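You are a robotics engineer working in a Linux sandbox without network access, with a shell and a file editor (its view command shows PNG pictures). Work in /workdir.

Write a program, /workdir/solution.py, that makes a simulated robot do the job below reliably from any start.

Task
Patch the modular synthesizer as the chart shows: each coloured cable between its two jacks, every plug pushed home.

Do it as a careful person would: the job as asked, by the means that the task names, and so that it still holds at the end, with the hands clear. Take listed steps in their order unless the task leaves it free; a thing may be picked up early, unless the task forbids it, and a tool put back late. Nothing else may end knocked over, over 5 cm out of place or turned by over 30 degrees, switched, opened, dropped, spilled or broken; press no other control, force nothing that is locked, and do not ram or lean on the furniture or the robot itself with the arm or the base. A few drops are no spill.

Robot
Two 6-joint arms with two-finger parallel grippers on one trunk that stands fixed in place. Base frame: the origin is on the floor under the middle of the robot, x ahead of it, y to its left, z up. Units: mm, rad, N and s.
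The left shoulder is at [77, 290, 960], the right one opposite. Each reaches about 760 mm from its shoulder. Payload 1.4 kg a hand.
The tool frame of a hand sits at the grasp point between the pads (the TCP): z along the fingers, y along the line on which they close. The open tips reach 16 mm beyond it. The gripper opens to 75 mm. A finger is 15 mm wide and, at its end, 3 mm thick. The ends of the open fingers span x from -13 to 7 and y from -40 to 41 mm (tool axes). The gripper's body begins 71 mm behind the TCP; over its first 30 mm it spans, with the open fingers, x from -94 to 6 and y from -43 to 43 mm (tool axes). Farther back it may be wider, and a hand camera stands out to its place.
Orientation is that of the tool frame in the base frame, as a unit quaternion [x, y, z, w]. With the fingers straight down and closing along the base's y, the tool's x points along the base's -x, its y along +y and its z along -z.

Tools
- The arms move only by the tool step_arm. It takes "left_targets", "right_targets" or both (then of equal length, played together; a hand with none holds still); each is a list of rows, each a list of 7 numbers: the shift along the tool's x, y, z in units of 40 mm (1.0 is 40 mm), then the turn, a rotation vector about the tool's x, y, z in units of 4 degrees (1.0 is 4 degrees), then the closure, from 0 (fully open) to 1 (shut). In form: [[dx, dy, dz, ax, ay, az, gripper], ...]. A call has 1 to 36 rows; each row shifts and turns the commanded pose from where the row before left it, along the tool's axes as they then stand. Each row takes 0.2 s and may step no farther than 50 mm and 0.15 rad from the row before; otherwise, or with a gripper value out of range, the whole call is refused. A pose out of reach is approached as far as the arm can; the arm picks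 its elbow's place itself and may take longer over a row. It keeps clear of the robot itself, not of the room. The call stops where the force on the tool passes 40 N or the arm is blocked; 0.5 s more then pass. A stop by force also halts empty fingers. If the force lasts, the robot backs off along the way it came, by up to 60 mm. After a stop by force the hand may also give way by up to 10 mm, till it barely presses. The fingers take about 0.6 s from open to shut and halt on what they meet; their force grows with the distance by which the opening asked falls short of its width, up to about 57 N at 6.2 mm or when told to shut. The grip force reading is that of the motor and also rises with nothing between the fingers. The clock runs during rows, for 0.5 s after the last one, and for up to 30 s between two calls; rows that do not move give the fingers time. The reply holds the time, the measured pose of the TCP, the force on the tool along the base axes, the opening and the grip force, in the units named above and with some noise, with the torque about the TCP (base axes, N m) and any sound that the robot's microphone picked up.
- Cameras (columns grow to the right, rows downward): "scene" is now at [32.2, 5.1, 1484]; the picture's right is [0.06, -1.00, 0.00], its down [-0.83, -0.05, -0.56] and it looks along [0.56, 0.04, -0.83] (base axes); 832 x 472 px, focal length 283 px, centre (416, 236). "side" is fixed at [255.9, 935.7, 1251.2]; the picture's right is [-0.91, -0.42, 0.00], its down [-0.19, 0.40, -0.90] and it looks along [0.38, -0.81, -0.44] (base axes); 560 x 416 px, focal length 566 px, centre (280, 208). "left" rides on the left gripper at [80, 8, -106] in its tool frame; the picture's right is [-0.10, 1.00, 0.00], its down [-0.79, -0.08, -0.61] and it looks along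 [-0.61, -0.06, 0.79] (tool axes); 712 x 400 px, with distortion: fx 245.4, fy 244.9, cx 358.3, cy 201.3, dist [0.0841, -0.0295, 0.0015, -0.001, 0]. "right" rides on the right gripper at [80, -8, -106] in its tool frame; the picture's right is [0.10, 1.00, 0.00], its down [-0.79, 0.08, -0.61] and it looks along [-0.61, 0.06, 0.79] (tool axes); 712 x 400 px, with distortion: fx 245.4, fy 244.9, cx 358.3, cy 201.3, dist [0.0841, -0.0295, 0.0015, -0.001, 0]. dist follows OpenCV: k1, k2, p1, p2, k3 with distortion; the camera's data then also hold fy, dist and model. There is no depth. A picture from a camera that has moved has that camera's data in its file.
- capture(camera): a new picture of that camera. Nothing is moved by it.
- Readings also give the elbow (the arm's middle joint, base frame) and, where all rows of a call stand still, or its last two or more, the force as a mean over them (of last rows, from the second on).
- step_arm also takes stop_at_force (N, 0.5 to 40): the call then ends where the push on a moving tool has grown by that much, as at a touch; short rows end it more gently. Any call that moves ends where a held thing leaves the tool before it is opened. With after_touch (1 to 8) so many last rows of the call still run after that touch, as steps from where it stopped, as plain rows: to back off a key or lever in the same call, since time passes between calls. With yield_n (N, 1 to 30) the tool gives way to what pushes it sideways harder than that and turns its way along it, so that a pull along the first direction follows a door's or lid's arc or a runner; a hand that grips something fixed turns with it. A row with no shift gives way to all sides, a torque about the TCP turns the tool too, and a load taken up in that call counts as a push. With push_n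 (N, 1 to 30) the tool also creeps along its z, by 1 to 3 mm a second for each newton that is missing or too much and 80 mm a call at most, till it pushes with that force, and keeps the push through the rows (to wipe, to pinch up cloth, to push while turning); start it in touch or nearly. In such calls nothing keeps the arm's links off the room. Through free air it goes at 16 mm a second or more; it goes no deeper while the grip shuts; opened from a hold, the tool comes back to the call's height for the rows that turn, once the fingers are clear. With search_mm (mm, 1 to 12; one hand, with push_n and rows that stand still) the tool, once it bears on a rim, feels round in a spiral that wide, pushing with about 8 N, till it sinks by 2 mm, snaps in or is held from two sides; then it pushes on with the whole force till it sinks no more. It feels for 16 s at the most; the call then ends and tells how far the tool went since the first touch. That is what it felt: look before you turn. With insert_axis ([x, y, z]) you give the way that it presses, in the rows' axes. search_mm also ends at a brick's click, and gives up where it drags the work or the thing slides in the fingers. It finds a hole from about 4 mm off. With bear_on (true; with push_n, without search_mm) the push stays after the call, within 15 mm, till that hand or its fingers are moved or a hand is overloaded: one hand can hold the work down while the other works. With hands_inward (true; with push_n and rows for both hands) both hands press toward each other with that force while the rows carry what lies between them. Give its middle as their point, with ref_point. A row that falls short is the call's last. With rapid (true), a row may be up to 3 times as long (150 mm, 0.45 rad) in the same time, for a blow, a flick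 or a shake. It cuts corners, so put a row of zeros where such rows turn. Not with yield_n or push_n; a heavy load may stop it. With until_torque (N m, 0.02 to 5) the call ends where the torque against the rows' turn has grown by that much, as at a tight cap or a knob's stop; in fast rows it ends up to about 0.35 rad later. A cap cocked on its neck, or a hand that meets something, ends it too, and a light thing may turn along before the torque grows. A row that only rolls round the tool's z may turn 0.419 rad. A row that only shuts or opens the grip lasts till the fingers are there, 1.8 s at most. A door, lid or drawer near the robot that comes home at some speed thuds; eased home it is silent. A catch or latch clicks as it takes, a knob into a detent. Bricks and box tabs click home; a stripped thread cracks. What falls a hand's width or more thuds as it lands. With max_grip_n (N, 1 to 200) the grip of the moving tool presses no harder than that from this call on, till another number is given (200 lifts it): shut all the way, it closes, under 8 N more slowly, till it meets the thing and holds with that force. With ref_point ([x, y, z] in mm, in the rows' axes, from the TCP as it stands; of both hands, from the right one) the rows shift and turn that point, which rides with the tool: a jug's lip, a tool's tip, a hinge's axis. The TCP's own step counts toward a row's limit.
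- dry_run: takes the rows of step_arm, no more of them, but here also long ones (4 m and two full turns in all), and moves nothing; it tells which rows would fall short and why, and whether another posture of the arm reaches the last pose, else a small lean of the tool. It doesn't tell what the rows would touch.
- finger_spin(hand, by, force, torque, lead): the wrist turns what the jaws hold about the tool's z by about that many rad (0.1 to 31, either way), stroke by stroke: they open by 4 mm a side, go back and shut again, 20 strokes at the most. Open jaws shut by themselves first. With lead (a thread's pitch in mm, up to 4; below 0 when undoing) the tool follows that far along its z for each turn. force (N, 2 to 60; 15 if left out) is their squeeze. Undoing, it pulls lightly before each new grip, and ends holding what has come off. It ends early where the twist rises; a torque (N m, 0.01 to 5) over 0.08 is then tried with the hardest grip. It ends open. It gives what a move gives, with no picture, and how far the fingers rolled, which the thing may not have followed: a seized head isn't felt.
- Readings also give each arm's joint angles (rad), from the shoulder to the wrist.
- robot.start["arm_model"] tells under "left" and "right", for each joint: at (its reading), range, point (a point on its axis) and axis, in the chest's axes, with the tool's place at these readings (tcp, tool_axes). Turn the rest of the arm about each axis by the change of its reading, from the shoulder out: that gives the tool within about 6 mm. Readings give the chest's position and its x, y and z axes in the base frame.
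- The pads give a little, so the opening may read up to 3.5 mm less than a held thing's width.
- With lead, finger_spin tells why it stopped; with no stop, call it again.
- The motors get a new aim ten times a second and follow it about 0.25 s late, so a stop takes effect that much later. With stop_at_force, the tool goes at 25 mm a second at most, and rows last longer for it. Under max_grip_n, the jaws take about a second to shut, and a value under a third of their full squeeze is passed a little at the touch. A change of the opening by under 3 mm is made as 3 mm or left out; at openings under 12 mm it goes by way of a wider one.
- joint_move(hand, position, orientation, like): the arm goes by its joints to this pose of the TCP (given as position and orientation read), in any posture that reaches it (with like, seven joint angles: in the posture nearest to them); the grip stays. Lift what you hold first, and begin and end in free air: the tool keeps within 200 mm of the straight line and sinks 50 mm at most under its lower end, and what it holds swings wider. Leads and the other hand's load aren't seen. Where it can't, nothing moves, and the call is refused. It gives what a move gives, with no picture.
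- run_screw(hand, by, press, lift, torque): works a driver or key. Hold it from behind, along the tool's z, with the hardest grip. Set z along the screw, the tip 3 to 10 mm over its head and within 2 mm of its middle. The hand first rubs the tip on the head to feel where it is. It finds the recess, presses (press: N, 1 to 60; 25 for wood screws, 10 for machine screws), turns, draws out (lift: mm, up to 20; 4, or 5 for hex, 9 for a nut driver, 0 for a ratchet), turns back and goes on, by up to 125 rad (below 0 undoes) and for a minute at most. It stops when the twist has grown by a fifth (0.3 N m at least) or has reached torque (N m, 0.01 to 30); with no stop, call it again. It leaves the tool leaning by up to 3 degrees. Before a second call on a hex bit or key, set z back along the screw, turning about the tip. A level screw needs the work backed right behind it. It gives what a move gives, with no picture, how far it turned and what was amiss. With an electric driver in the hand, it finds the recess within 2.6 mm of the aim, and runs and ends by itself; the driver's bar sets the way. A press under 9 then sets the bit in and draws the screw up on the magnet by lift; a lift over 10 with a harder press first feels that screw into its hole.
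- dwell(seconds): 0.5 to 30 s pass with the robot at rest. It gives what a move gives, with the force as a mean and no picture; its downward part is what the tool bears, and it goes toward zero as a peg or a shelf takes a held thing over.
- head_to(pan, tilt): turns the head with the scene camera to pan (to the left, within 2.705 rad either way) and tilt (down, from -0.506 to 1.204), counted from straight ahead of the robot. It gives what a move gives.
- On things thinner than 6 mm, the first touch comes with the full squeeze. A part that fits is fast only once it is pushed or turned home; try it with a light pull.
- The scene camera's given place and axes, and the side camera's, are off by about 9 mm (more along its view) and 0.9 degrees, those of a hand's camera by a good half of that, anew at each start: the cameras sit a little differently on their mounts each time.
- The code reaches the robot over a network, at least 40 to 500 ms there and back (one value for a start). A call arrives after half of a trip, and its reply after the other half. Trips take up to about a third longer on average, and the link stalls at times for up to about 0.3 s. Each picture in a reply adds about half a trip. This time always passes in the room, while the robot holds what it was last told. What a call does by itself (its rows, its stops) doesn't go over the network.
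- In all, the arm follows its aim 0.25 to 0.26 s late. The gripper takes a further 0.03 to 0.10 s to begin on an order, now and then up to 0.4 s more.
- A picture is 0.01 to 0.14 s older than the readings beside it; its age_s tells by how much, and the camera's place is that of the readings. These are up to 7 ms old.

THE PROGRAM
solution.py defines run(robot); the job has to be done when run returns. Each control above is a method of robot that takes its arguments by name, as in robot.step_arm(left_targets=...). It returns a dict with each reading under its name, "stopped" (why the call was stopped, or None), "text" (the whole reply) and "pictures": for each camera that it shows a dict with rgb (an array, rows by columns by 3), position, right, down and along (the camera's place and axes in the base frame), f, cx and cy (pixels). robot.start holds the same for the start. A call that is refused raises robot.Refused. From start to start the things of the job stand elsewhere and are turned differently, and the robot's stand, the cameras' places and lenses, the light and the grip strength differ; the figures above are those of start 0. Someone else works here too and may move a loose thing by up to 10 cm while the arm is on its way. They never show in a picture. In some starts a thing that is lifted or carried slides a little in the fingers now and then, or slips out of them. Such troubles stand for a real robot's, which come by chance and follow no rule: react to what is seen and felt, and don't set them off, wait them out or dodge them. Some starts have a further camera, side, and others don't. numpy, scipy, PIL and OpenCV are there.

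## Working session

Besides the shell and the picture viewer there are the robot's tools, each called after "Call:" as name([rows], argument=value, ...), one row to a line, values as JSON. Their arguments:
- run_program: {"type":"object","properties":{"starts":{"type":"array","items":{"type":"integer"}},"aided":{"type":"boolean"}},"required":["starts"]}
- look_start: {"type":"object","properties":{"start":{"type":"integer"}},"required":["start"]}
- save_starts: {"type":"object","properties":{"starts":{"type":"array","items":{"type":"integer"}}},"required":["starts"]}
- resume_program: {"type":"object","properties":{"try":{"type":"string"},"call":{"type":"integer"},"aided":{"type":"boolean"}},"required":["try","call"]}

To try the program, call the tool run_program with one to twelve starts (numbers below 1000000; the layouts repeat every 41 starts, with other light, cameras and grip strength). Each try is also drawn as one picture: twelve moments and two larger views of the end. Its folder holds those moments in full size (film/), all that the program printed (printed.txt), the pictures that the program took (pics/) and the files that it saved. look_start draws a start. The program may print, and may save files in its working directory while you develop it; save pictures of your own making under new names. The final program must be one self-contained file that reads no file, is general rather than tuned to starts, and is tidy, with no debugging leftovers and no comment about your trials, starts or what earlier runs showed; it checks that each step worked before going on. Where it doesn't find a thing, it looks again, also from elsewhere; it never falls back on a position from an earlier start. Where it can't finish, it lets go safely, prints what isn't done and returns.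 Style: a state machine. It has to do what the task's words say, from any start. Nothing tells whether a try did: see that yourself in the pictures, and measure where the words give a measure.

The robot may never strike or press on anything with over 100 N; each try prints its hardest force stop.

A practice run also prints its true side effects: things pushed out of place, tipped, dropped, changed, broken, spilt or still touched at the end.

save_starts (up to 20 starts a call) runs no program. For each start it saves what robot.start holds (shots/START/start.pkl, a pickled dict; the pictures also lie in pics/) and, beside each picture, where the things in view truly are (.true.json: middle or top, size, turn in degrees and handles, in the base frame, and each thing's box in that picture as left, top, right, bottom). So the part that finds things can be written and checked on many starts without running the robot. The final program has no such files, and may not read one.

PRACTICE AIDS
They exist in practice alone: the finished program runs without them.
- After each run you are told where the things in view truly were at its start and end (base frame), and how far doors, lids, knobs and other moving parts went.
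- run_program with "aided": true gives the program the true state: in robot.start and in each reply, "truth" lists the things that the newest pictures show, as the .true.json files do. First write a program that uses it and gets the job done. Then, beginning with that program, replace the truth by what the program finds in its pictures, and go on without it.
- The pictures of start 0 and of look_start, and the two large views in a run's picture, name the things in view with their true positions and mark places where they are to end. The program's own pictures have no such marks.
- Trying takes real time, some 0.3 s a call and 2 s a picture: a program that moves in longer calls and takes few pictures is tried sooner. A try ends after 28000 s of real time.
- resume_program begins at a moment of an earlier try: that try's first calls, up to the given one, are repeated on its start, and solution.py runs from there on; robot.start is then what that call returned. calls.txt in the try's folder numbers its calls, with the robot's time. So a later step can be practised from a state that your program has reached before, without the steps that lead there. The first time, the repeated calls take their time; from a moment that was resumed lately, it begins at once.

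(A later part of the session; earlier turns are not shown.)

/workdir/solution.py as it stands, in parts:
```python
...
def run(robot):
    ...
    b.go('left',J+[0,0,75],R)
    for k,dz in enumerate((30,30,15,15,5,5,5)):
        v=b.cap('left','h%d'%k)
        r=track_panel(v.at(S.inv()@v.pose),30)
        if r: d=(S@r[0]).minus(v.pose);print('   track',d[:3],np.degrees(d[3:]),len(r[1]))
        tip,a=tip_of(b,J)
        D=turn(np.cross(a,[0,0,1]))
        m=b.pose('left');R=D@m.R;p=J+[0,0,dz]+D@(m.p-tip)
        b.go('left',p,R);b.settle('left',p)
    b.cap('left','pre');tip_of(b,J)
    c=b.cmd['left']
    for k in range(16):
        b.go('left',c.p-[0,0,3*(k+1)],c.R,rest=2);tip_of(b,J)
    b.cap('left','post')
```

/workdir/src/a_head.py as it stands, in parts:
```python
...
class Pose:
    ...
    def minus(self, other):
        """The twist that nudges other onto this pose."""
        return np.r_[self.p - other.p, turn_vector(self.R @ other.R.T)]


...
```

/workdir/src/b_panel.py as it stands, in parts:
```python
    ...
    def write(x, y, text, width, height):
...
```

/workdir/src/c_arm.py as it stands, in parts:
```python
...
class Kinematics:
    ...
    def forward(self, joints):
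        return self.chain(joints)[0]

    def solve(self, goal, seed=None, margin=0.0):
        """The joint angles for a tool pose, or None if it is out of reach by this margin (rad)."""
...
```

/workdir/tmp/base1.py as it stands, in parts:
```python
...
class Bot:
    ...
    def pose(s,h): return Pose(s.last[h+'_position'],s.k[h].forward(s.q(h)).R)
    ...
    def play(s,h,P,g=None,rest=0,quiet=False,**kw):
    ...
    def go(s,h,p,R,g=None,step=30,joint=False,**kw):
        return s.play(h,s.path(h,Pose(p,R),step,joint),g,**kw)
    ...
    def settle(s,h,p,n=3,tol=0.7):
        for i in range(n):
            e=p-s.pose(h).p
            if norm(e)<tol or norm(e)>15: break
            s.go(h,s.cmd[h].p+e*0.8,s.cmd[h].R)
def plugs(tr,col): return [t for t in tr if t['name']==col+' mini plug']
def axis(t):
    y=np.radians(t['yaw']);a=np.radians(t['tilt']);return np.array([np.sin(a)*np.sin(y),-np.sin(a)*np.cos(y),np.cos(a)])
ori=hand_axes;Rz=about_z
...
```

```bash
cd /workdir; sed -i 's/return np.array(\[np.sin(a)\*np.sin(y),-np.sin(a)\*np.cos(y),np.cos(a)\])/return np.array([-np.sin(a)*np.sin(y),np.sin(a)*np.cos(y),np.cos(a)])/' tmp/base1.py; cp tmp/ex.py tmp/ex_ins.py; cat > tmp/ex.py <<'E'
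def run(robot):
    b=Bot(robot);h='left';k=b.k[h]
    def rep(tag):
        qc=k.solve(b.cmd[h],b.q(h));d=b.pose(h).minus(b.cmd[h])
        print('%-14s'%tag,b.last['t'],d[:3],np.round((b.q(h)-qc)*1000),b.last['left_force'])
    b.go('right',[265,-350,976],ori(0,0),quiet=True)
    R=ori(0,50);p=np.array([450,320,880.])
    b.go(h,p,R,joint=True,quiet=True);rep('arrive')
    for i in range(3): b.last=robot.dwell(seconds=0.7);rep('dwell')
    for i in range(4): b.play(h,[],rest=2,quiet=True);rep('rest')
    for d in ([0,0,-30],[30,0,0],[0,30,0]):
        p=p+d;b.go(h,p,R,quiet=True,step=10);rep(str(d))
        for i in range(3): b.play(h,[],rest=1,quiet=True);rep('rest')
    for d in ([2,0,0],[2,0,0],[2,0,0],[-2,0,0],[-2,0,0],[-2,0,0],[0,2,0],[0,-2,0],[0,0,-2],[0,0,-2],[0,0,-2]):
        p=p+d;b.go(h,p,R,quiet=True);rep(str(d))
    for amp in (1,2):
      for d in ([0,0,20],[0,0,-20],[15,10,0]):
        p=p+d;b.go(h,p,R,quiet=True);rep(str(d))
        q=k.solve(b.cmd[h],b.q(h));f=np.array([5,5,5,15,15,15])*1e-3*amp
        b.play(h,[k.forward(q+f*s) for s in (1,-1,.75,-.75,.5,-.5,.25,-.25,0)],quiet=True);rep('dither%d'%amp)
E
cat src/a_head.py src/b_panel.py src/c_arm.py tmp/base1.py tmp/ex.py > solution.py
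```

```text
(no output)
```

Call:
run_program(starts=[20])

```text
start 20: the program ran to its end; ended at 51 s after 44 calls; force stops 0; side effects: none; picture: runs/010_start20/film.png
truly, at the start (base frame, mm): yellow synth cable middle [478.0, 45.0, 751.0]; yellow mini plug middle [366.0, 52.0, 754.0], turned -84.0 degrees; yellow mini plug middle [370.0, 16.0, 754.0], turned -84.0 degrees; red synth cable middle [485.0, -25.0, 751.0]; red mini plug middle [373.0, -18.0, 754.0], turned -84.0 degrees; red mini plug middle [377.0, -54.0, 754.0], turned -84.0 degrees; blue synth cable middle [499.0, -164.0, 751.0]; blue mini plug middle [387.0, -157.0, 754.0], turned -84.0 degrees; blue mini plug middle [391.0, -193.0, 754.0], turned -84.0 degrees; green synth cable middle [472.0, 114.0, 751.0]; green mini plug middle [359.0, 121.0, 754.0], turned -84.0 degrees; green mini plug middle [363.0, 86.0, 754.0], turned -84.0 degrees; purple synth cable middle [492.0, -94.0, 751.0]; purple mini plug middle [380.0, -88.0, 754.0], turned -84.0 degrees; purple mini plug middle [384.0, -123.0, 754.0], turned -84.0 degrees; modular gain knob middle [521.0, 233.0, 796.0], turned to 218.0 degrees (shut 0.0, open 270.0)
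truly, at the end (base frame, mm): yellow synth cable middle [478.0, 45.0, 751.0]; yellow mini plug middle [366.0, 52.0, 754.0], turned -84.0 degrees; yellow mini plug middle [370.0, 16.0, 754.0], turned -84.0 degrees; red synth cable middle [485.0, -25.0, 751.0]; red mini plug middle [373.0, -18.0, 754.0], turned -84.0 degrees; red mini plug middle [377.0, -54.0, 754.0], turned -84.0 degrees; blue synth cable middle [499.0, -164.0, 751.0]; blue mini plug middle [387.0, -157.0, 754.0], turned -84.0 degrees; blue mini plug middle [391.0, -193.0, 754.0], turned -84.0 degrees; green synth cable middle [472.0, 114.0, 751.0]; green mini plug middle [359.0, 121.0, 754.0], turned -84.0 degrees; green mini plug middle [363.0, 86.0, 754.0], turned -84.0 degrees; purple synth cable middle [492.0, -94.0, 751.0]; purple mini plug middle [380.0, -88.0, 754.0], turned -84.0 degrees; purple mini plug middle [384.0, -123.0, 754.0], turned -84.0 degrees; modular cutoff knob middle [527.0, 365.0, 796.0], turned to 144.0 degrees (shut 0.0, open 270.0)
truly, parts that move: modular gain knob turns from 0 (shut) to 270 (open) degrees: 218 at the start, 218 to 218 on the way, 218 at the end; modular decay knob turns from 0 (shut) to 270 (open) degrees: 181 at the start, 181 to 181 on the way, 181 at the end; modular cutoff knob turns from 0 (shut) to 270 (open) degrees: 144 at the start, 144 to 144 on the way, 144 at the end
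 2.   3.] [-2.6, 0.4, 1.0]
rest           17.9 [0.6 1.1 1.4] [ -3.  -3.   9. -19.   2.   3.] [-2.8, 0.3, 0.4]
rest           18.7 [0.6 1.1 1.5] [ -3.  -3.   9. -19.   2.   3.] [-2.4, -0.8, 0.8]
rest           19.5 [0.7 1.1 1.5] [ -3.  -3.   9. -19.   2.   3.] [-2.3, -0.9, 0.0]
[0, 30, 0]     20.9 [1.  1.9 1.7] [ -0.  -3.   7. -21.  10.   9.] [-2.9, -0.7, -0.3]
rest           21.6 [0.9 1.4 1.6] [ -0.  -3.   7. -19.   6.   7.] [-1.6, -1.3, 0.3]
rest           22.4 [0.9 1.4 1.7] [ -0.  -3.   7. -19.   6.   7.] [-2.5, -0.4, 0.6]
rest           23.2 [0.9 1.4 1.7] [ -0.  -3.   7. -19.   6.   7.] [-1.1, -0.9, 0.4]
[2, 0, 0]      24.0 [1.  1.7 1.7] [ -1.  -3.   9. -19.   6.   6.] [-2.3, 0.5, -0.3]
[2, 0, 0]      24.7 [0.9 0.9 2.2] [ -1.  -4.   8. -18.   5.   6.] [-2.6, 0.2, 0.6]
[2, 0, 0]      25.5 [0.5 0.9 2.4] [ -0.  -8.  10. -17.   4.   5.] [-2.9, 0.0, 0.3]
[-2, 0, 0]     26.3 [2.3 1.4 2.5] [ -1.  -1.   1. -14.   5.   6.] [1.1, -0.1, -0.5]
[-2, 0, 0]     27.1 [1.6 1.4 1.1] [ -1.   2.   2. -12.   6.   6.] [2.7, 0.4, -1.2]
[-2, 0, 0]     27.8 [ 1.2  0.7 -0.2] [  1.   4.   2. -10.   6.   7.] [2.5, 0.1, -1.1]
[0, 2, 0]      28.6 [1.  0.8 0.1] [ -0.   2.   2. -11.   8.  10.] [0.6, -0.7, -0.9]
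[0, -2, 0]     29.4 [0.9 1.6 0. ] [ -2.   3.   2. -10.   3.   4.] [2.5, 1.4, -1.2]
[0, 0, -2]     30.2 [-0.8  0.9  0.1] [-2. -2.  4. -1.  3.  4.] [1.3, 0.8, 0.7]
[0, 0, -2]     30.9 [-2.   0.5 -0.1] [-0. -5.  4.  6.  3.  4.] [0.4, -0.3, 2.1]
[0, 0, -2]     31.7 [-1.8  0.5 -0.7] [-0. -2.  1. 10.  3.  4.] [-0.2, 0.9, 1.3]
[0, 0, 20]     32.5 [3.1 2.  0.9] [ -2.   5.   9. -34.   3.   4.] [0.2, -0.2, -1.2]
dither1        34.9 [-0.2  1.2 -0.5] [-4.  2.  3. -5. -1.  4.] [0.5, -0.1, 0.4]
[0, 0, -20]    35.7 [-4.2  0.1 -1.9] [-2. -4.  4. 15. -1.  2.] [-0.1, -0.1, 0.2]
dither1        38.1 [-2.3  0.5 -0.7] [-2. -4.  4.  6. -1.  4.] [-1.1, 0.2, 0.4]
[15, 10, 0]    38.9 [0.  0.7 1.7] [  2.  -6.  11. -17.  11.  13.] [-1.2, -1.6, 0.2]
dither1        41.3 [0.4 0.5 0.7] [ 1. -1.  1. -3.  4.  4.] [-0.2, -0.1, 0.5]
[0, 0, 20]     42.0 [2.2 1.2 0.6] [ -1.   3.   8. -31.   4.   6.] [0.2, -0.7, -1.4]
dither2        44.4 [-1.   0.1  0.2] [-1. -4.  6. -3. -1. -1.] [-0.5, -0.2, 1.2]
[0, 0, -20]    45.2 [-5.2 -0.7 -2. ] [-1. -8.  4. 27. -1. -1.] [-0.3, 0.6, 1.5]
dither2        47.6 [-0.9  0.1  0.1] [ 1. -3.  3.  2.  2. -1.] [0.3, -0.3, 0.0]
[15, 10, 0]    48.3 [1.3 1.1 3.5] [  3.  -9.   6. -16.  15.  11.] [-2.5, -1.3, 1.0]
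dither2        50.7 [-1.9 -0.9 -0.9] [ 2. -2.  4.  2.  1.  2.] [-0.4, 0.3, 0.4]
```

```bash
cd /workdir; R=$(ls -d runs/* | tail -1); echo $R; head -19 $R/printed.txt | cut -c1-200; python3 - <<'E'
s=open('tmp/ex_ins.py').read()
s=s.replace("b.go('left',p,R);b.settle('left',p)","b.go('left',p,R,rest=2);b.settle('left',p)")
open('tmp/ex.py','w').write(s)
s=open('tmp/base1.py').read()
s=s.replace("s.go(h,s.cmd[h].p+e*0.8,s.cmd[h].R)","s.go(h,s.cmd[h].p+e*0.6,s.cmd[h].R,rest=1,quiet=True)")
open('tmp/base1.py','w').write(s)
E
cat src/a_head.py src/b_panel.py src/c_arm.py tmp/base1.py tmp/ex.py > solution.py
```

```text
runs/010_start20
arrive         4.6 [-7.4  0.6 -7.5] [  1.   7. -10.  50.  13.  18.] [2.0, 0.6, -0.8]
dwell          5.8 [-1.6  1.5 -3.6] [-3.  7.  1.  5.  6.  6.] [0.7, 0.0, -0.3]
dwell          7.1 [-1.6  1.5 -3.6] [-3.  7.  1.  3.  6.  6.] [2.0, -1.5, 0.7]
dwell          8.4 [-1.7  1.5 -3.6] [-3.  7.  1.  3.  6.  6.] [1.7, -0.4, 0.1]
rest           9.3 [-1.7  1.6 -3.6] [-3.  7.  1.  3.  6.  6.] [1.8, 0.0, -0.6]
rest           10.3 [-1.7  1.6 -3.6] [-3.  7.  1.  3.  6.  6.] [0.7, -0.7, -0.1]
rest           11.3 [-1.8  1.6 -3.7] [-3.  7.  1.  3.  6.  6.] [2.1, -0.2, 0.2]
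rest           12.3 [-1.8  1.6 -3.6] [-3.  7.  1.  3.  6.  6.] [1.4, -0.2, -0.8]
[0, 0, -30]    13.4 [-4.2  0.6 -1.9] [-1. -5.  3. 18.  6.  6.] [0.0, 0.0, 1.3]
rest           14.2 [-2.1  0.8 -0.8] [-1. -3.  3.  4.  6.  6.] [-1.2, -0.9, 1.7]
rest           15.0 [-2.1  0.8 -0.8] [-1. -3.  3.  4.  6.  6.] [0.8, 0.0, 1.6]
rest           15.8 [-2.3  0.8 -0.8] [-1. -3.  3.  4.  6.  6.] [-0.4, 0.3, 1.4]
[30, 0, 0]     17.1 [0.4 1.1 1.5] [ -3.  -5.   9. -19.   2.   3.] [-2.6, 0.4, 1.0]
rest           17.9 [0.6 1.1 1.4] [ -3.  -3.   9. -19.   2.   3.] [-2.8, 0.3, 0.4]
rest           18.7 [0.6 1.1 1.5] [ -3.  -3.   9. -19.   2.   3.] [-2.4, -0.8, 0.8]
rest           19.5 [0.7 1.1 1.5] [ -3.  -3.   9. -19.   2.   3.] [-2.3, -0.9, 0.0]
[0, 30, 0]     20.9 [1.  1.9 1.7] [ -0.  -3.   7. -21.  10.   9.] [-2.9, -0.7, -0.3]
rest           21.6 [0.9 1.4 1.6] [ -0.  -3.   7. -19.   6.   7.] [-1.6, -1.3, 0.3]
rest           22.4 [0.9 1.4 1.7] [ -0.  -3.   7. -19.   6.   7.] [-2.5, -0.4, 0.6]
```

Call:
run_program(starts=[20], aided=true)

```text
start 20: the program ran to its end; ended at 66 s after 84 calls; force stops 4, the hardest at 40 N; side effects: modular green b is still touched; picture: runs/011_start20/film.png
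truly, at the start (base frame, mm): yellow synth cable middle [478.0, 45.0, 751.0]; yellow mini plug middle [366.0, 52.0, 754.0], turned -84.0 degrees; yellow mini plug middle [370.0, 16.0, 754.0], turned -84.0 degrees; red synth cable middle [485.0, -25.0, 751.0]; red mini plug middle [373.0, -18.0, 754.0], turned -84.0 degrees; red mini plug middle [377.0, -54.0, 754.0], turned -84.0 degrees; blue synth cable middle [499.0, -164.0, 751.0]; blue mini plug middle [387.0, -157.0, 754.0], turned -84.0 degrees; blue mini plug middle [391.0, -193.0, 754.0], turned -84.0 degrees; green synth cable middle [472.0, 114.0, 751.0]; green mini plug middle [359.0, 121.0, 754.0], turned -84.0 degrees; green mini plug middle [363.0, 86.0, 754.0], turned -84.0 degrees; purple synth cable middle [492.0, -94.0, 751.0]; purple mini plug middle [380.0, -88.0, 754.0], turned -84.0 degrees; purple mini plug middle [384.0, -123.0, 754.0], turned -84.0 degrees; modular gain knob middle [521.0, 233.0, 796.0], turned to 218.0 degrees (shut 0.0, open 270.0)
truly, at the end (base frame, mm): yellow synth cable middle [478.0, 45.0, 751.0]; yellow mini plug middle [366.0, 52.0, 754.0], turned -84.0 degrees; yellow mini plug middle [370.0, 16.0, 754.0], turned -84.0 degrees; red synth cable middle [485.0, -25.0, 751.0]; red mini plug middle [373.0, -18.0, 754.0], turned -84.0 degrees; red mini plug middle [377.0, -54.0, 754.0], turned -84.0 degrees; blue synth cable middle [499.0, -164.0, 751.0]; blue mini plug middle [387.0, -157.0, 754.0], turned -84.0 degrees; blue mini plug middle [391.0, -193.0, 754.0], turned -84.0 degrees; green synth cable middle [467.0, 221.0, 807.0]; green mini plug middle [357.0, 143.0, 745.0], turned 114.0 degrees; green mini plug middle [438.0, 318.0, 804.0], turned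 -88.0 degrees; purple synth cable middle [492.0, -94.0, 751.0]; purple mini plug middle [380.0, -88.0, 754.0], turned -84.0 degrees; purple mini plug middle [384.0, -123.0, 754.0], turned -84.0 degrees; modular synthesizer middle [491.0, 366.0, 765.0], turned -93.0 degrees
truly, parts that move: modular gain knob turns from 0 (shut) to 270 (open) degrees: 218 at the start, 218 to 218 on the way, 218 at the end; modular decay knob turns from 0 (shut) to 270 (open) degrees: 181 at the start, 181 to 181 on the way, 181 at the end
'left hand out of reach, approached as far as the arm can: row 1 (row 1: joint 4 at its end (1 is at the shoulder); short by 20.0 mm and 0.105 rad)', 'stops so far: 1, the hardest at 40 N'] w0.3
  tip-jack [-2.11 -0.49 -7.9 ] tilt 5 -89.0 [0.09 0.   1.  ] [-0.06, 0.68, 0.06]
left t 60.3 p [429.4 318.8 794.3] err [-4.27  1.2  20.59] [-0.31  6.32  0.01] F [-15.8, -0.3, 32.3] gap 8.4 57.9 ['stops so far: 1, the hardest at 40 N'] w0.5
  tip-jack [-2.11 -0.49 -7.9 ] tilt 5 -89.0 [0.09 0.   1.  ] [-0.08, 1.12, 0.08]
left t 61.8 p [430.5 318.6 797.1] err [-3.17  1.   26.39] [-0.26  5.92  0.01] F [-10.6, -0.1, 22.8] gap 8.4 57.4 ['stops so far: 2, the hardest at 40 N', 'stopped in row 3 (left hand): the force on the tool passed its limit at 40 N (the readings are from after the stop); the commanded pose is now the measured one'] w0.6
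  tip-jack [-2.11 -0.49 -7.9 ] tilt 5 -89.0 [0.09 0.   1.  ] [-0.04, 0.83, 0.06]
left t 62.7 p [430.7 318.6 796.7] err [-2.97  1.   28.99] [-0.27  5.98  0.01] F [-16.8, 0.6, 29.4] gap 8.4 58.4 ['left hand out of reach, approached as far as the arm can: row 1 (row 1: joint 4 at its end (1 is at the shoulder); short by 28.0 mm and 0.105 rad)', 'stops so far: 2, the hardest at 40 N'] w0.3
  tip-jack [-2.11 -0.49 -7.9 ] tilt 5 -89.0 [0.09 0.   1.  ] [-0.07, 0.97, 0.06]
left t 63.9 p [430.8 318.4 796.7] err [-2.87  0.8  31.99] [-0.27  6.09 -0.11] F [-8.4, -0.1, 22.9] gap 8.4 58.3 ['stops so far: 3, the hardest at 40 N', 'stopped in row 3 (left hand): the force on the tool passed its limit at 40 N (the readings are from after the stop); the commanded pose is now the measured one'] w0.5
  tip-jack [-1.67 -0.51 -7.94] tilt 4 -88.0 [0.07 0.   1.  ] [-0.04, 0.81, 0.11]
left t 64.7 p [430.6 317.8 796. ] err [-3.07  0.2  34.29] [-0.28  6.15 -0.11] F [-12.4, 0.4, 28.7] gap 8.4 58.0 ['left hand out of reach, approached as far as the arm can: row 1 (row 1: joint 4 at its end (1 is at the shoulder); short by 16.0 mm and 0.052 rad)', 'stops so far: 3, the hardest at 40 N'] w0.3
  tip-jack [-1.67 -0.51 -7.94] tilt 4 -88.0 [0.07 0.   1.  ] [-0.05, 1.01, 0.05]
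left t 66.0 p [430.8 317.8 796.3] err [-2.87  0.2  37.59] [-0.27  6.04 -0.11] F [-9.6, 1.1, 25.2] gap 8.4 58.4 ['stops so far: 4, the hardest at 40 N', 'stopped in row 3 (left hand): the force on the tool passed its limit at 40 N (the readings are from after the stop); the commanded pose is now the measured one'] w0.5
  tip-jack [-1.67 -0.51 -8.94] tilt 4 -88.0 [0.07 0.   1.  ] [-0.08, 0.88, 0.07]
```

```bash
cd /workdir; R=$(ls -d runs/* | tail -1); echo $R; sed -n 11,48p $R/printed.txt | cut -c1-200
```

```text
runs/011_start20
left t 16.5 p [438.1 320.2 859.9] err [ 0.17  1.75 -3.1 ] [-0.14  0.08  0.91] F [-1.3, -0.1, 1.1] gap 8.4 57.9 [] w1.8
   track [ 3.5  -3.41  4.32] [ 2.99 -1.32  2.5 ] 13
  tip-jack [ 5.76  0.5  50.03] tilt 3 -88.0 [0.05 0.   1.  ] [-0.04, 0.04, 0.03]
left t 18.1 p [432.9 318.  837.2] err [ 1.7  -1.66 -2.35] [ 0.   0.1 -1. ] F [0.3, 0.1, 1.9] gap 8.4 58.2 [] w0.8
   track [ 4.29 -3.73  5.87] [ 2.82 -1.46  1.88] 16
  tip-jack [-1.24  0.5  30.03] tilt 3 -88.0 [0.05 0.   1.  ] [-0.03, 0.0, -0.02]
left t 22.8 p [432.1 318.7 835.3] err [ 1.13  0.14 -3.03] [ 0.09 -0.04 -0.21] F [-0.1, 0.4, 2.1] gap 8.4 58.2 [] w0.8
   track [-4.07 -5.44  7.05] [ 3.34 -2.23  4.68] 9
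  tip-jack [-2.11  0.47 30.1 ] tilt 5 -88.0 [0.09 0.   1.  ] [-0.02, 0.05, 0.03]
left t 25.9 p [428.5 317.8 815.2] err [-3.19 -0.47 -7.24] [-0.09  3.62 -0.16] F [0.7, -0.7, 1.4] gap 8.4 57.8 ['left hand out of reach, approached as far as the arm can: row 1 (row 1: joint 4 at its e
   track [7.27 8.61 0.48] [0.45 4.86 2.23] 16
  tip-jack [-2.84 -0.59 17.31] tilt 9 -88.0 [0.16 0.01 0.99] [-0.05, 0.06, 0.05]
left t 29.9 p [431.9 318.4 822.8] err [-0.25 -0.49  3.  ] [-0.31  8.96 -0.  ] F [-0.2, -0.9, 1.2] gap 8.4 58.4 ['left hand out of reach, approached as far as the arm can: row 1 (row 1: joint 4 at its 
   track [5.13 6.53 0.65] [0.19 2.23 1.25] 17
  tip-jack [-2.41  0.43 13.24] tilt 8 -88.0 [0.14 0.   0.99] [0.0, 0.09, 0.01]
left t 34.4 p [430.  318.8 813.8] err [-1.97  0.41  4.31] [-0.39  8.76 -0.06] F [-0.7, 0.1, 2.3] gap 8.4 57.9 [] w0.7
   track [3.59 4.96 0.63] [-0.32 -0.28  3.33] 16
  tip-jack [-1.98 -0.56  4.19] tilt 7 -88.0 [0.12 0.   0.99] [0.0, 0.06, 0.0]
left t 39.0 p [432.7 318.3 818.3] err [ 0.88 -0.18  7.9 ] [-0.41  7.65 -0.22] F [0.4, 0.2, -2.9] gap 8.4 57.6 [] w0.8
   track [5.03 9.25 1.15] [-0.2  -0.3   2.19] 18
  tip-jack [-1.54  0.46  4.14] tilt 6 -88.0 [0.1  0.   0.99] [0.0, 0.02, 0.02]
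left t 43.5 p [431.2 317.4 817.4] err [ 0.12 -0.18  6.86] [-0.38  7.64 -0.12] F [-1.2, -0.1, -3.5] gap 8.4 58.3 [] w0.7
  tip-jack [-1.24  0.53  3.03] tilt 3 -89.0 [0.05 0.   1.  ] [-0.01, 0.03, 0.03]
left t 47.8 p [429.8 318.  806.8] err [-3.87  0.4   3.09] [-0.53  9.06 -0.01] F [-0.6, 0.5, 1.6] gap 8.4 57.5 [] w0.6
  tip-jack [-2.24 -0.47 -0.97] tilt 3 -89.0 [0.05 0.   1.  ] [0.0, 0.04, 0.01]
left t 49.1 p [430.5 318.4 805.7] err [-3.17  0.8   4.99] [-0.5   8.66  0.05] F [0.3, -1.2, 1.9] gap 8.4 58.3 [] w0.6
  tip-jack [-1.68 -0.48 -1.94] tilt 4 -89.0 [0.07 0.   1.  ] [-0.01, 0.04, 0.05]
left t 50.4 p [430.9 317.8 804.4] err [-2.77  0.2   6.69] [-0.46  8.15 -0.06] F [-3.8, -0.1, 5.2] gap 8.4 58.1 [] w0.7
  tip-jack [-1.68 -0.48 -2.94] tilt 4 -89.0 [0.07 0.   1.  ] [-0.01, 0.1, 0.05]
left t 51.6 p [431.  317.2 803.5] err [-2.67 -0.4   8.79] [-0.42  7.81 -0.06] F [-9.7, -0.7, 9.9] gap 8.4 57.9 [] w0.6
  tip-jack [-1.68 -0.48 -2.94] tilt 4 -89.0 [0.07 0.   1.  ] [0.0, 0.18, 0.02]
left t 53.0 p [430.8 317.6 802.2] err [-2.87  0.   10.49] [-0.36  7.24 -0.06] F [-13.5, -0.3, 11.6] gap 8.4 57.9 [] w0.7
  tip-jack [-2.11 -0.49 -3.9 ] tilt 5 -89.0 [0.09 0.   1.  ] [0.02, 0.19, 0.06]
left t 54.2 p [430.7 318.1 799.1] err [-2.97  0.5  10.39] [-0.27  7.35 -0.04] F [-8.9, -0.3, 8.7] gap 8.4 57.7 [] w0.6
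  tip-jack [-2.11 -0.49 -6.9 ] tilt 5 -89.0 [0.09 0.   1.  ] [0.01, 0.16, 0.07]
left t 55.5 p [430.6 317.4 798.4] err [-3.07 -0.2  12.69] [-0.31  6.78 -0.06] F [-14.5, -0.3, 13.8] gap 8.4 58.5 [] w0.5
  tip-jack [-2.11 -0.49 -6.9 ] tilt 5 -89.0 [0.09 0.   1.  ] [0.01, 0.28, 0.08]
left t 56.8 p [430.6 318.  797.8] err [-3.07  0.4  15.09] [-0.16  6.03 -0.14] F [-22.6, -1.7, 18.6] gap 8.4 58.3 [] w0.6
```

```bash
cd /workdir && ls && ls src tmp runs && cat src/a_head.py src/b_panel.py src/c_arm.py
```

```text
pics
runs
shots
solution.py
src
start0
tmp
runs:
003_start4
004_start0
005_start20
006_start20
007_start20
008_start20
009_start20
010_start20
011_start20

src:
a_head.py
b_panel.py
c_arm.py

tmp:
a.png
b.png
base0.py
base1.py
cal1.py
ex.py
ex_ins.py
kin.py
mont.py
rect_l0.png
rect_l1.png
rect_l2.png
rect_l3.png
stat.py
t1.py
import copy

import cv2
import numpy as np
from scipy.optimize import least_squares
from scipy.spatial.transform import Rotation

# ---------------------------------------------------------------- geometry

UP = np.array([0.0, 0.0, 1.0])


def turn(vector):
    """The rotation matrix of a rotation vector (rad)."""
    return cv2.Rodrigues(np.asarray(vector, float))[0]


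def turn_vector(matrix):
    return Rotation.from_matrix(matrix).as_rotvec()


def about_x(degrees):
    return turn([np.radians(degrees), 0, 0])


def about_y(degrees):
    return turn([0, np.radians(degrees), 0])


def about_z(degrees):
    return turn([0, 0, np.radians(degrees)])


def unit(vector):
    vector = np.asarray(vector, float)
    return vector / np.maximum(np.linalg.norm(vector, axis=-1, keepdims=True), 1e-9)


def norm(vector):
    return float(np.linalg.norm(vector))


def heading(vector):
    return float(np.degrees(np.arctan2(vector[1], vector[0])))


def wrap(degrees):
    return (degrees + 180.0) % 360.0 - 180.0


class Pose:
    """A frame: its origin p and its axes, the columns of R."""

    def __init__(self, p=(0, 0, 0), R=None):
        self.p = np.array(p, float)
        self.R = np.eye(3) if R is None else np.array(R, float)

    def __matmul__(self, other):
        return Pose(self.R @ other.p + self.p, self.R @ other.R)

    def __call__(self, points):
        return np.asarray(points, float) @ self.R.T + self.p

    def inv(self):
        return Pose(-self.R.T @ self.p, self.R.T)

    def shifted(self, shift):
        return Pose(self.p + shift, self.R)

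    def nudged(self, twist):
        """Shifted by twist[:3] and turned about its own origin by twist[3:]."""
        return Pose(self.p + twist[:3], turn(twist[3:]) @ self.R)

    def minus(self, other):
        """The twist that nudges other onto this pose."""
        return np.r_[self.p - other.p, turn_vector(self.R @ other.R.T)]


def hand_axes(yaw, forward, sideways=0.0):
    """Tool axes with the fingers down, then leaned forward and sideways and turned by yaw (degrees)."""
    return about_z(yaw) @ about_x(sideways) @ about_y(-forward) @ np.diag([-1.0, 1.0, -1.0])


class View:
    """A picture and the camera that took it."""

    def __init__(self, picture):
        self.rgb = np.ascontiguousarray(picture["rgb"], np.uint8)
        self.height, self.width = self.rgb.shape[:2]
        self.focal = np.array([picture["f"], picture.get("fy", picture["f"])], float)
        self.centre = np.array([picture["cx"], picture["cy"]], float)
        self.dist = np.array(picture.get("dist", np.zeros(5)), float)
        u, _, vt = np.linalg.svd(np.column_stack([picture[k] for k in ("right", "down", "along")]))
        self.pose = Pose(picture["position"], u @ vt)

    def at(self, pose):
        """The same picture with the camera taken to be at this pose."""
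        other = copy.copy(self)
        other.pose = pose
        return other

    def _distort(self, x, y):
        k1, k2, p1, p2, k3 = self.dist
        r2 = np.minimum(x * x + y * y, 3.2)
        radial = 1 + r2 * (k1 + r2 * (k2 + r2 * k3))
        return (x * radial + 2 * p1 * x * y + p2 * (r2 + 2 * x * x),
                y * radial + p1 * (r2 + 2 * y * y) + 2 * p2 * x * y)

    def project(self, points):
        local = (np.asarray(points, float) - self.pose.p) @ self.pose.R
        depth = np.maximum(local[..., 2], 1.0)
        pixels = np.stack(self._distort(local[..., 0] / depth, local[..., 1] / depth), -1)
        return np.where(local[..., 2:] > 1.0, pixels * self.focal + self.centre, -1e4)

    def rays(self, pixels):
        seen = (np.asarray(pixels, float) - self.centre) / self.focal
        x, y = seen[..., 0], seen[..., 1]
        for _ in range(6):
            dx, dy = self._distort(x, y)
            x, y = x + (seen[..., 0] - dx), y + (seen[..., 1] - dy)
        return unit(np.stack([x, y, np.ones_like(x)], -1)) @ self.pose.R.T

    def on_level(self, pixels, z):
        """Where the rays through these pixels meet the level plane at height z."""
        rays = self.rays(pixels)
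        reach = (z - self.pose.p[2]) / np.minimum(rays[..., 2], -1e-3)
        return self.pose.p + rays * reach[..., None]

    def shows(self, pixels, margin=0):
        u, v = pixels[..., 0], pixels[..., 1]
        return (u >= margin) & (v >= margin) & (u < self.width - margin) & (v < self.height - margin)

    def sample(self, points, image=None):
        """The picture (or an image of its size) at a two-dimensional grid of points."""
        pixels = self.project(points).astype(np.float32)
        return cv2.remap(self.rgb if image is None else image, pixels[..., 0], pixels[..., 1], cv2.INTER_LINEAR)


# ---------------------------------------------------------------- the synthesizer's panel
# Panel frame: origin in the middle of the panel's face, x toward its knobs, y to the left, z up.

PANEL_Z = 788.0
MODULES = {"STEPS": ("PITCH", "GATE", "CLOCK"), "OSCILLATOR": ("PITCH", "RAMP", "PULSE"),
           "FILTER": ("INPUT", "OUTPUT", "CUTOFF"), "ENVELOPE": ("GATE", "OUTPUT", "INVERT"),
           "VOLUME": ("INPUT", "OUTPUT", "LEVEL")}
MODULE_Y = 132.0 - 66.0 * np.arange(5)
JACKS = {f"{module} {label}": np.array([x, middle + dy, 0.0])
         for (module, labels), middle in zip(MODULES.items(), MODULE_Y)
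         for label, (x, dy) in zip(labels, ((-50.0, 16.5), (-50.0, -16.5), (-8.0, 0.0)))}
KNOBS = np.array([[36.0, y, 0.0] for y in MODULE_Y])
LANDMARKS = np.array(list(JACKS.values()) + [[x, y, 0.0] for x in (-70.0, 70.0) for y in MODULE_Y[1:] + 33])
DRAWING_SCALE = 4.0
DRAWING_HALF = np.array([100.0, 200.0])


def draw_panel():
    """The panel as seen from above, its knob side at the top."""
    image = np.full((*(2 * DRAWING_SCALE * DRAWING_HALF).astype(int), 3), 120, np.uint8)

    def fixed(x, y):
        return tuple(int(round(16 * ((half - v) * DRAWING_SCALE - 0.5))) for half, v in zip(DRAWING_HALF[::-1], (y, x)))

    def box(x0, y0, x1, y1, colour):
        cv2.rectangle(image, fixed(x0, y0), fixed(x1, y1), colour, -1, cv2.LINE_AA, 4)

    def disc(x, y, radius, grey):
        cv2.circle(image, fixed(x, y), int(16 * DRAWING_SCALE * radius), (grey,) * 3, -1, cv2.LINE_AA, 4)

    def write(x, y, text, width, height):
        canvas = np.zeros((60, 60 * len(text)), np.uint8)
        cv2.putText(canvas, text, (5, 50), cv2.FONT_HERSHEY_SIMPLEX, 1.6, 255, 5)
        left, top, w, h = cv2.boundingRect(canvas)
        size = (int(width * DRAWING_SCALE), int(height * DRAWING_SCALE))
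        ink = cv2.resize(canvas[top:top + h, left:left + w], size, interpolation=cv2.INTER_AREA)[..., None] / 255.0
        u, v = (int(round(c / 16 - s / 2 + 0.5)) for c, s in zip(fixed(x, y), size))
        area = image[v:v + size[1], u:u + size[0]]
        area[:] = area * (1 - ink) + 60 * ink

    box(-100, 165, -75, -165, (50, 50, 50))
    for side in (1, -1):
        box(-78, 165 * side, 78, 179 * side, (170, 60, 30))
    for index, (module, y) in enumerate(zip(MODULES, MODULE_Y)):
        box(-75, y + 33, 75, y - 33, (226, 216, 186) if index % 2 else (215, 215, 218))
        write(62.5, y, module, min(5.9 * len(module) + 4, 54), 6.5)
        disc(36, y, 10, 35)
        for dx in (-71.2, 71.2):
            disc(dx, y + 27, 2, 150)
            disc(dx, y - 27, 2, 150)
    for y in MODULE_Y[1:] + 33:
        box(-75, y + 0.15, 75, y - 0.15, (90, 90, 90))
    for name, (x, y, _) in JACKS.items():
        label = name.split()[1]
        write(x - 12.6, y, label, min(5.5 * len(label) - 1.3 * label.count("I") ** 0.5 * 2, 27.7), 5.2)
        for radius, grey in ((6.2, 115), (3.0, 170), (2.0, 25)):
            disc(x, y, radius, grey)
    return image


PANEL_DRAWING = draw_panel()
PANEL_GREY = cv2.cvtColor(PANEL_DRAWING, cv2.COLOR_RGB2GRAY).astype(np.float32)


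def level_grid(centre, half, step, z):
    """Points on a level plane, laid out as a picture from above with x at its top and y at its left."""
    xs = centre[0] + np.arange(half[0] - step / 2, -half[0], -step)
    ys = centre[1] + np.arange(half[1] - step / 2, -half[1], -step)
    x, y = np.meshgrid(xs, ys, indexing="ij")
    return np.stack([x, y, np.full_like(x, z)], -1)


def search_panel(view):
    """Where the panel lies in a picture from well above, and how well it matches there (0 to 1)."""
    def features(rgb):
        light = np.log(rgb.astype(np.float32) + 12)
        return np.dstack([light.mean(2), 1.5 * (light[..., 0] - light[..., 1]), light[..., 1] - light[..., 2]])

    step = 2.5
    drawing = cv2.resize(PANEL_DRAWING, None, fx=0.1, fy=0.1, interpolation=cv2.INTER_AREA)[9:-9, 8:-8]
    drawing = features(cv2.GaussianBlur(drawing, (0, 0), 0.7))
    grid = level_grid((0, 0), (300, 460), step, 0.0)
    best = (-1.0, None)
    for yaw in np.arange(-60, 61, 2.0):
        frame = Pose((500, 270, PANEL_Z), about_z(yaw))
        scores = cv2.matchTemplate(features(view.sample(frame(grid))), drawing, cv2.TM_CCOEFF_NORMED)
        _, score, _, (u, v) = cv2.minMaxLoc(scores)
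        if score > best[0]:
            corner = grid[v, u] - [(drawing.shape[0] - 1) * step / 2, (drawing.shape[1] - 1) * step / 2, 0]
            best = (score, Pose(frame(corner), frame.R))
    return best[1], best[0]


def peak(scores):
    """The place of the highest score, to a fraction of a cell, and that score."""
    _, top, _, (u, v) = cv2.minMaxLoc(scores)
    place = np.array([u, v], float)
    for axis, (line, i) in enumerate(((scores[v], u), (scores[:, u], v))):
        if 0 < i < len(line) - 1:
            place[axis] += 0.5 * (line[i + 1] - line[i - 1]) / max(2 * top - line[i - 1] - line[i + 1], 1e-6)
    return place, top


def landmark_scores(view, grey, radius):
    """For each landmark in view (the view is in the panel frame): its expected pixel and its match at each shift."""
    pad = radius + 40
    padded = cv2.copyMakeBorder(grey, pad, pad, pad, pad, cv2.BORDER_REPLICATE)
    found = []
    for mark in LANDMARKS:
        pixel = view.project(mark)
        corners = view.project(mark + np.array([[9, 12, 0], [9, -12, 0], [-9, 12, 0], [-9, -12, 0]]))
        if not view.shows(pixel, 6 - radius // 2) or corners.min() < -1e3:
            continue
        half = np.clip(np.abs(corners - pixel).max(0), 4, 24).astype(int)
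        middle = np.round(pixel).astype(int)
        u, v = np.meshgrid(*(m + (np.arange(3 * (2 * h + 1)) - 3 * h - 1) / 3 for m, h in zip(middle, half)))
        spots = ((DRAWING_HALF - view.on_level(np.stack([u, v], -1), 0.0)[..., :2]) * DRAWING_SCALE - 0.5)
        spots = spots.astype(np.float32)
        patch = cv2.remap(PANEL_GREY, spots[..., 1], spots[..., 0], cv2.INTER_LINEAR, borderMode=cv2.BORDER_REPLICATE)
        patch = cv2.GaussianBlur(patch, (0, 0), 2.2)[1::3, 1::3]
        low, high = middle - half - radius + pad, middle + half + radius + pad + 1
        window = padded[low[1]:high[1], low[0]:high[0]]
        found.append((mark, pixel, cv2.matchTemplate(window, patch, cv2.TM_CCOEFF_NORMED)))
    return found


def fit_camera(view, expected, marks, pixels):
    """The camera pose that puts the marks at these pixels, held loosely to the expected pose."""
    slack = np.r_[np.full(3, 6.0), np.full(3, np.radians(2.0))]

    def misfit(twist):
        miss = (view.at(expected.nudged(twist * slack)).project(marks) - pixels) / 0.3
        length = np.linalg.norm(miss, axis=1, keepdims=True) + 1e-9
        return np.r_[(miss * np.sqrt(4 * np.log1p(length ** 2 / 4)) / length).ravel(), twist]

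    start = view.pose.minus(expected) / slack
    return expected.nudged(least_squares(misfit, start, max_nfev=25).x * slack)


def track_panel(view, radius=20):
    """Refines the pose of a view given in the panel frame. Returns it with the landmarks that fit, or None."""
    grey = cv2.cvtColor(view.rgb, cv2.COLOR_RGB2GRAY).astype(np.float32)
    expected = view.pose
    for reach, slop in ((radius, 4), (7, 3), (3, 2)):
        found = landmark_scores(view, grey, reach)
        if len(found) < 4:
            return None
        spread = np.ones((2 * slop + 1,) * 2, np.uint8)
        votes = sum(cv2.dilate(np.maximum(scores - 0.4, 0) ** 2, spread) for _, _, scores in found)
        _, _, _, shift = cv2.minMaxLoc(cv2.GaussianBlur(votes, (0, 0), 1.5))
        low = np.maximum(np.array(shift) - slop - 1, 0)
        marks, pixels = [], []
        for mark, pixel, scores in found:
            place, score = peak(scores[low[1]:shift[1] + slop + 2, low[0]:shift[0] + slop + 2])
            if score > 0.55:
                marks.append(mark)
                pixels.append(pixel + place + low - reach)
        if len(marks) < 4:
            return None
        marks, pixels = np.array(marks), np.array(pixels)
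        view = view.at(fit_camera(view, expected, marks, pixels))
    good = np.linalg.norm(view.project(marks) - pixels, axis=1) < 1.0
    return (view.pose, marks[good]) if good.sum() >= 4 else None


# ---------------------------------------------------------------- arms

class Kinematics:
    """The six turning joints of one arm, from robot.start["arm_model"]."""

    def __init__(self, model, chest):
        self.used = [i for i, axis in enumerate(model["axis"]) if norm(axis) > 0.5]
        self.home = np.array(model["at"], float)[self.used]
        self.limits = np.array(model["range"], float)[self.used]
        self.points = np.array(model["point"], float)[self.used] + chest
        self.axes = unit(np.array(model["axis"], float)[self.used])
        u, _, vt = np.linalg.svd(np.array(model["tool_axes"], float).T)
        self.tool = Pose(np.array(model["tcp"]) + chest, u @ vt)

    def chain(self, joints):
        """The tool's pose, and each joint's point and axis."""
        R, p = np.eye(3), np.zeros(3)
        points, axes = np.empty((6, 3)), np.empty((6, 3))
        for i in range(6):
            points[i], axes[i] = R @ self.points[i] + p, R @ self.axes[i]
            step = turn(axes[i] * (joints[i] - self.home[i]))
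            R, p = step @ R, step @ (p - points[i]) + points[i]
        return Pose(p, R) @ self.tool, points, axes

    def forward(self, joints):
        return self.chain(joints)[0]

    def solve(self, goal, seed=None, margin=0.0):
        """The joint angles for a tool pose, or None if it is out of reach by this margin (rad)."""
        joints = np.array(self.home if seed is None else seed, float)
        low, high = self.limits[:, 0] + margin, self.limits[:, 1] - margin
        low[2] = max(low[2], 0.3 + 3 * margin)
        before = np.inf
        for count in range(40):
            tool, points, axes = self.chain(joints)
            miss = np.r_[(goal.p - tool.p) / 200, cv2.Rodrigues(goal.R @ tool.R.T)[0].ravel()]
            if norm(miss) < 2e-5:
                return joints
            if count > 8 and norm(miss) > 0.97 * before:
                break
            before = norm(miss)
            jacobian = np.vstack([np.cross(axes, tool.p - points).T / 200, axes.T])
            step = np.linalg.solve(jacobian.T @ jacobian + 2e-4 * np.eye(6), jacobian.T @ miss)
            joints = np.clip(joints + step * min(1.0, 0.6 / np.abs(step).max()), low, high)
        return None
```

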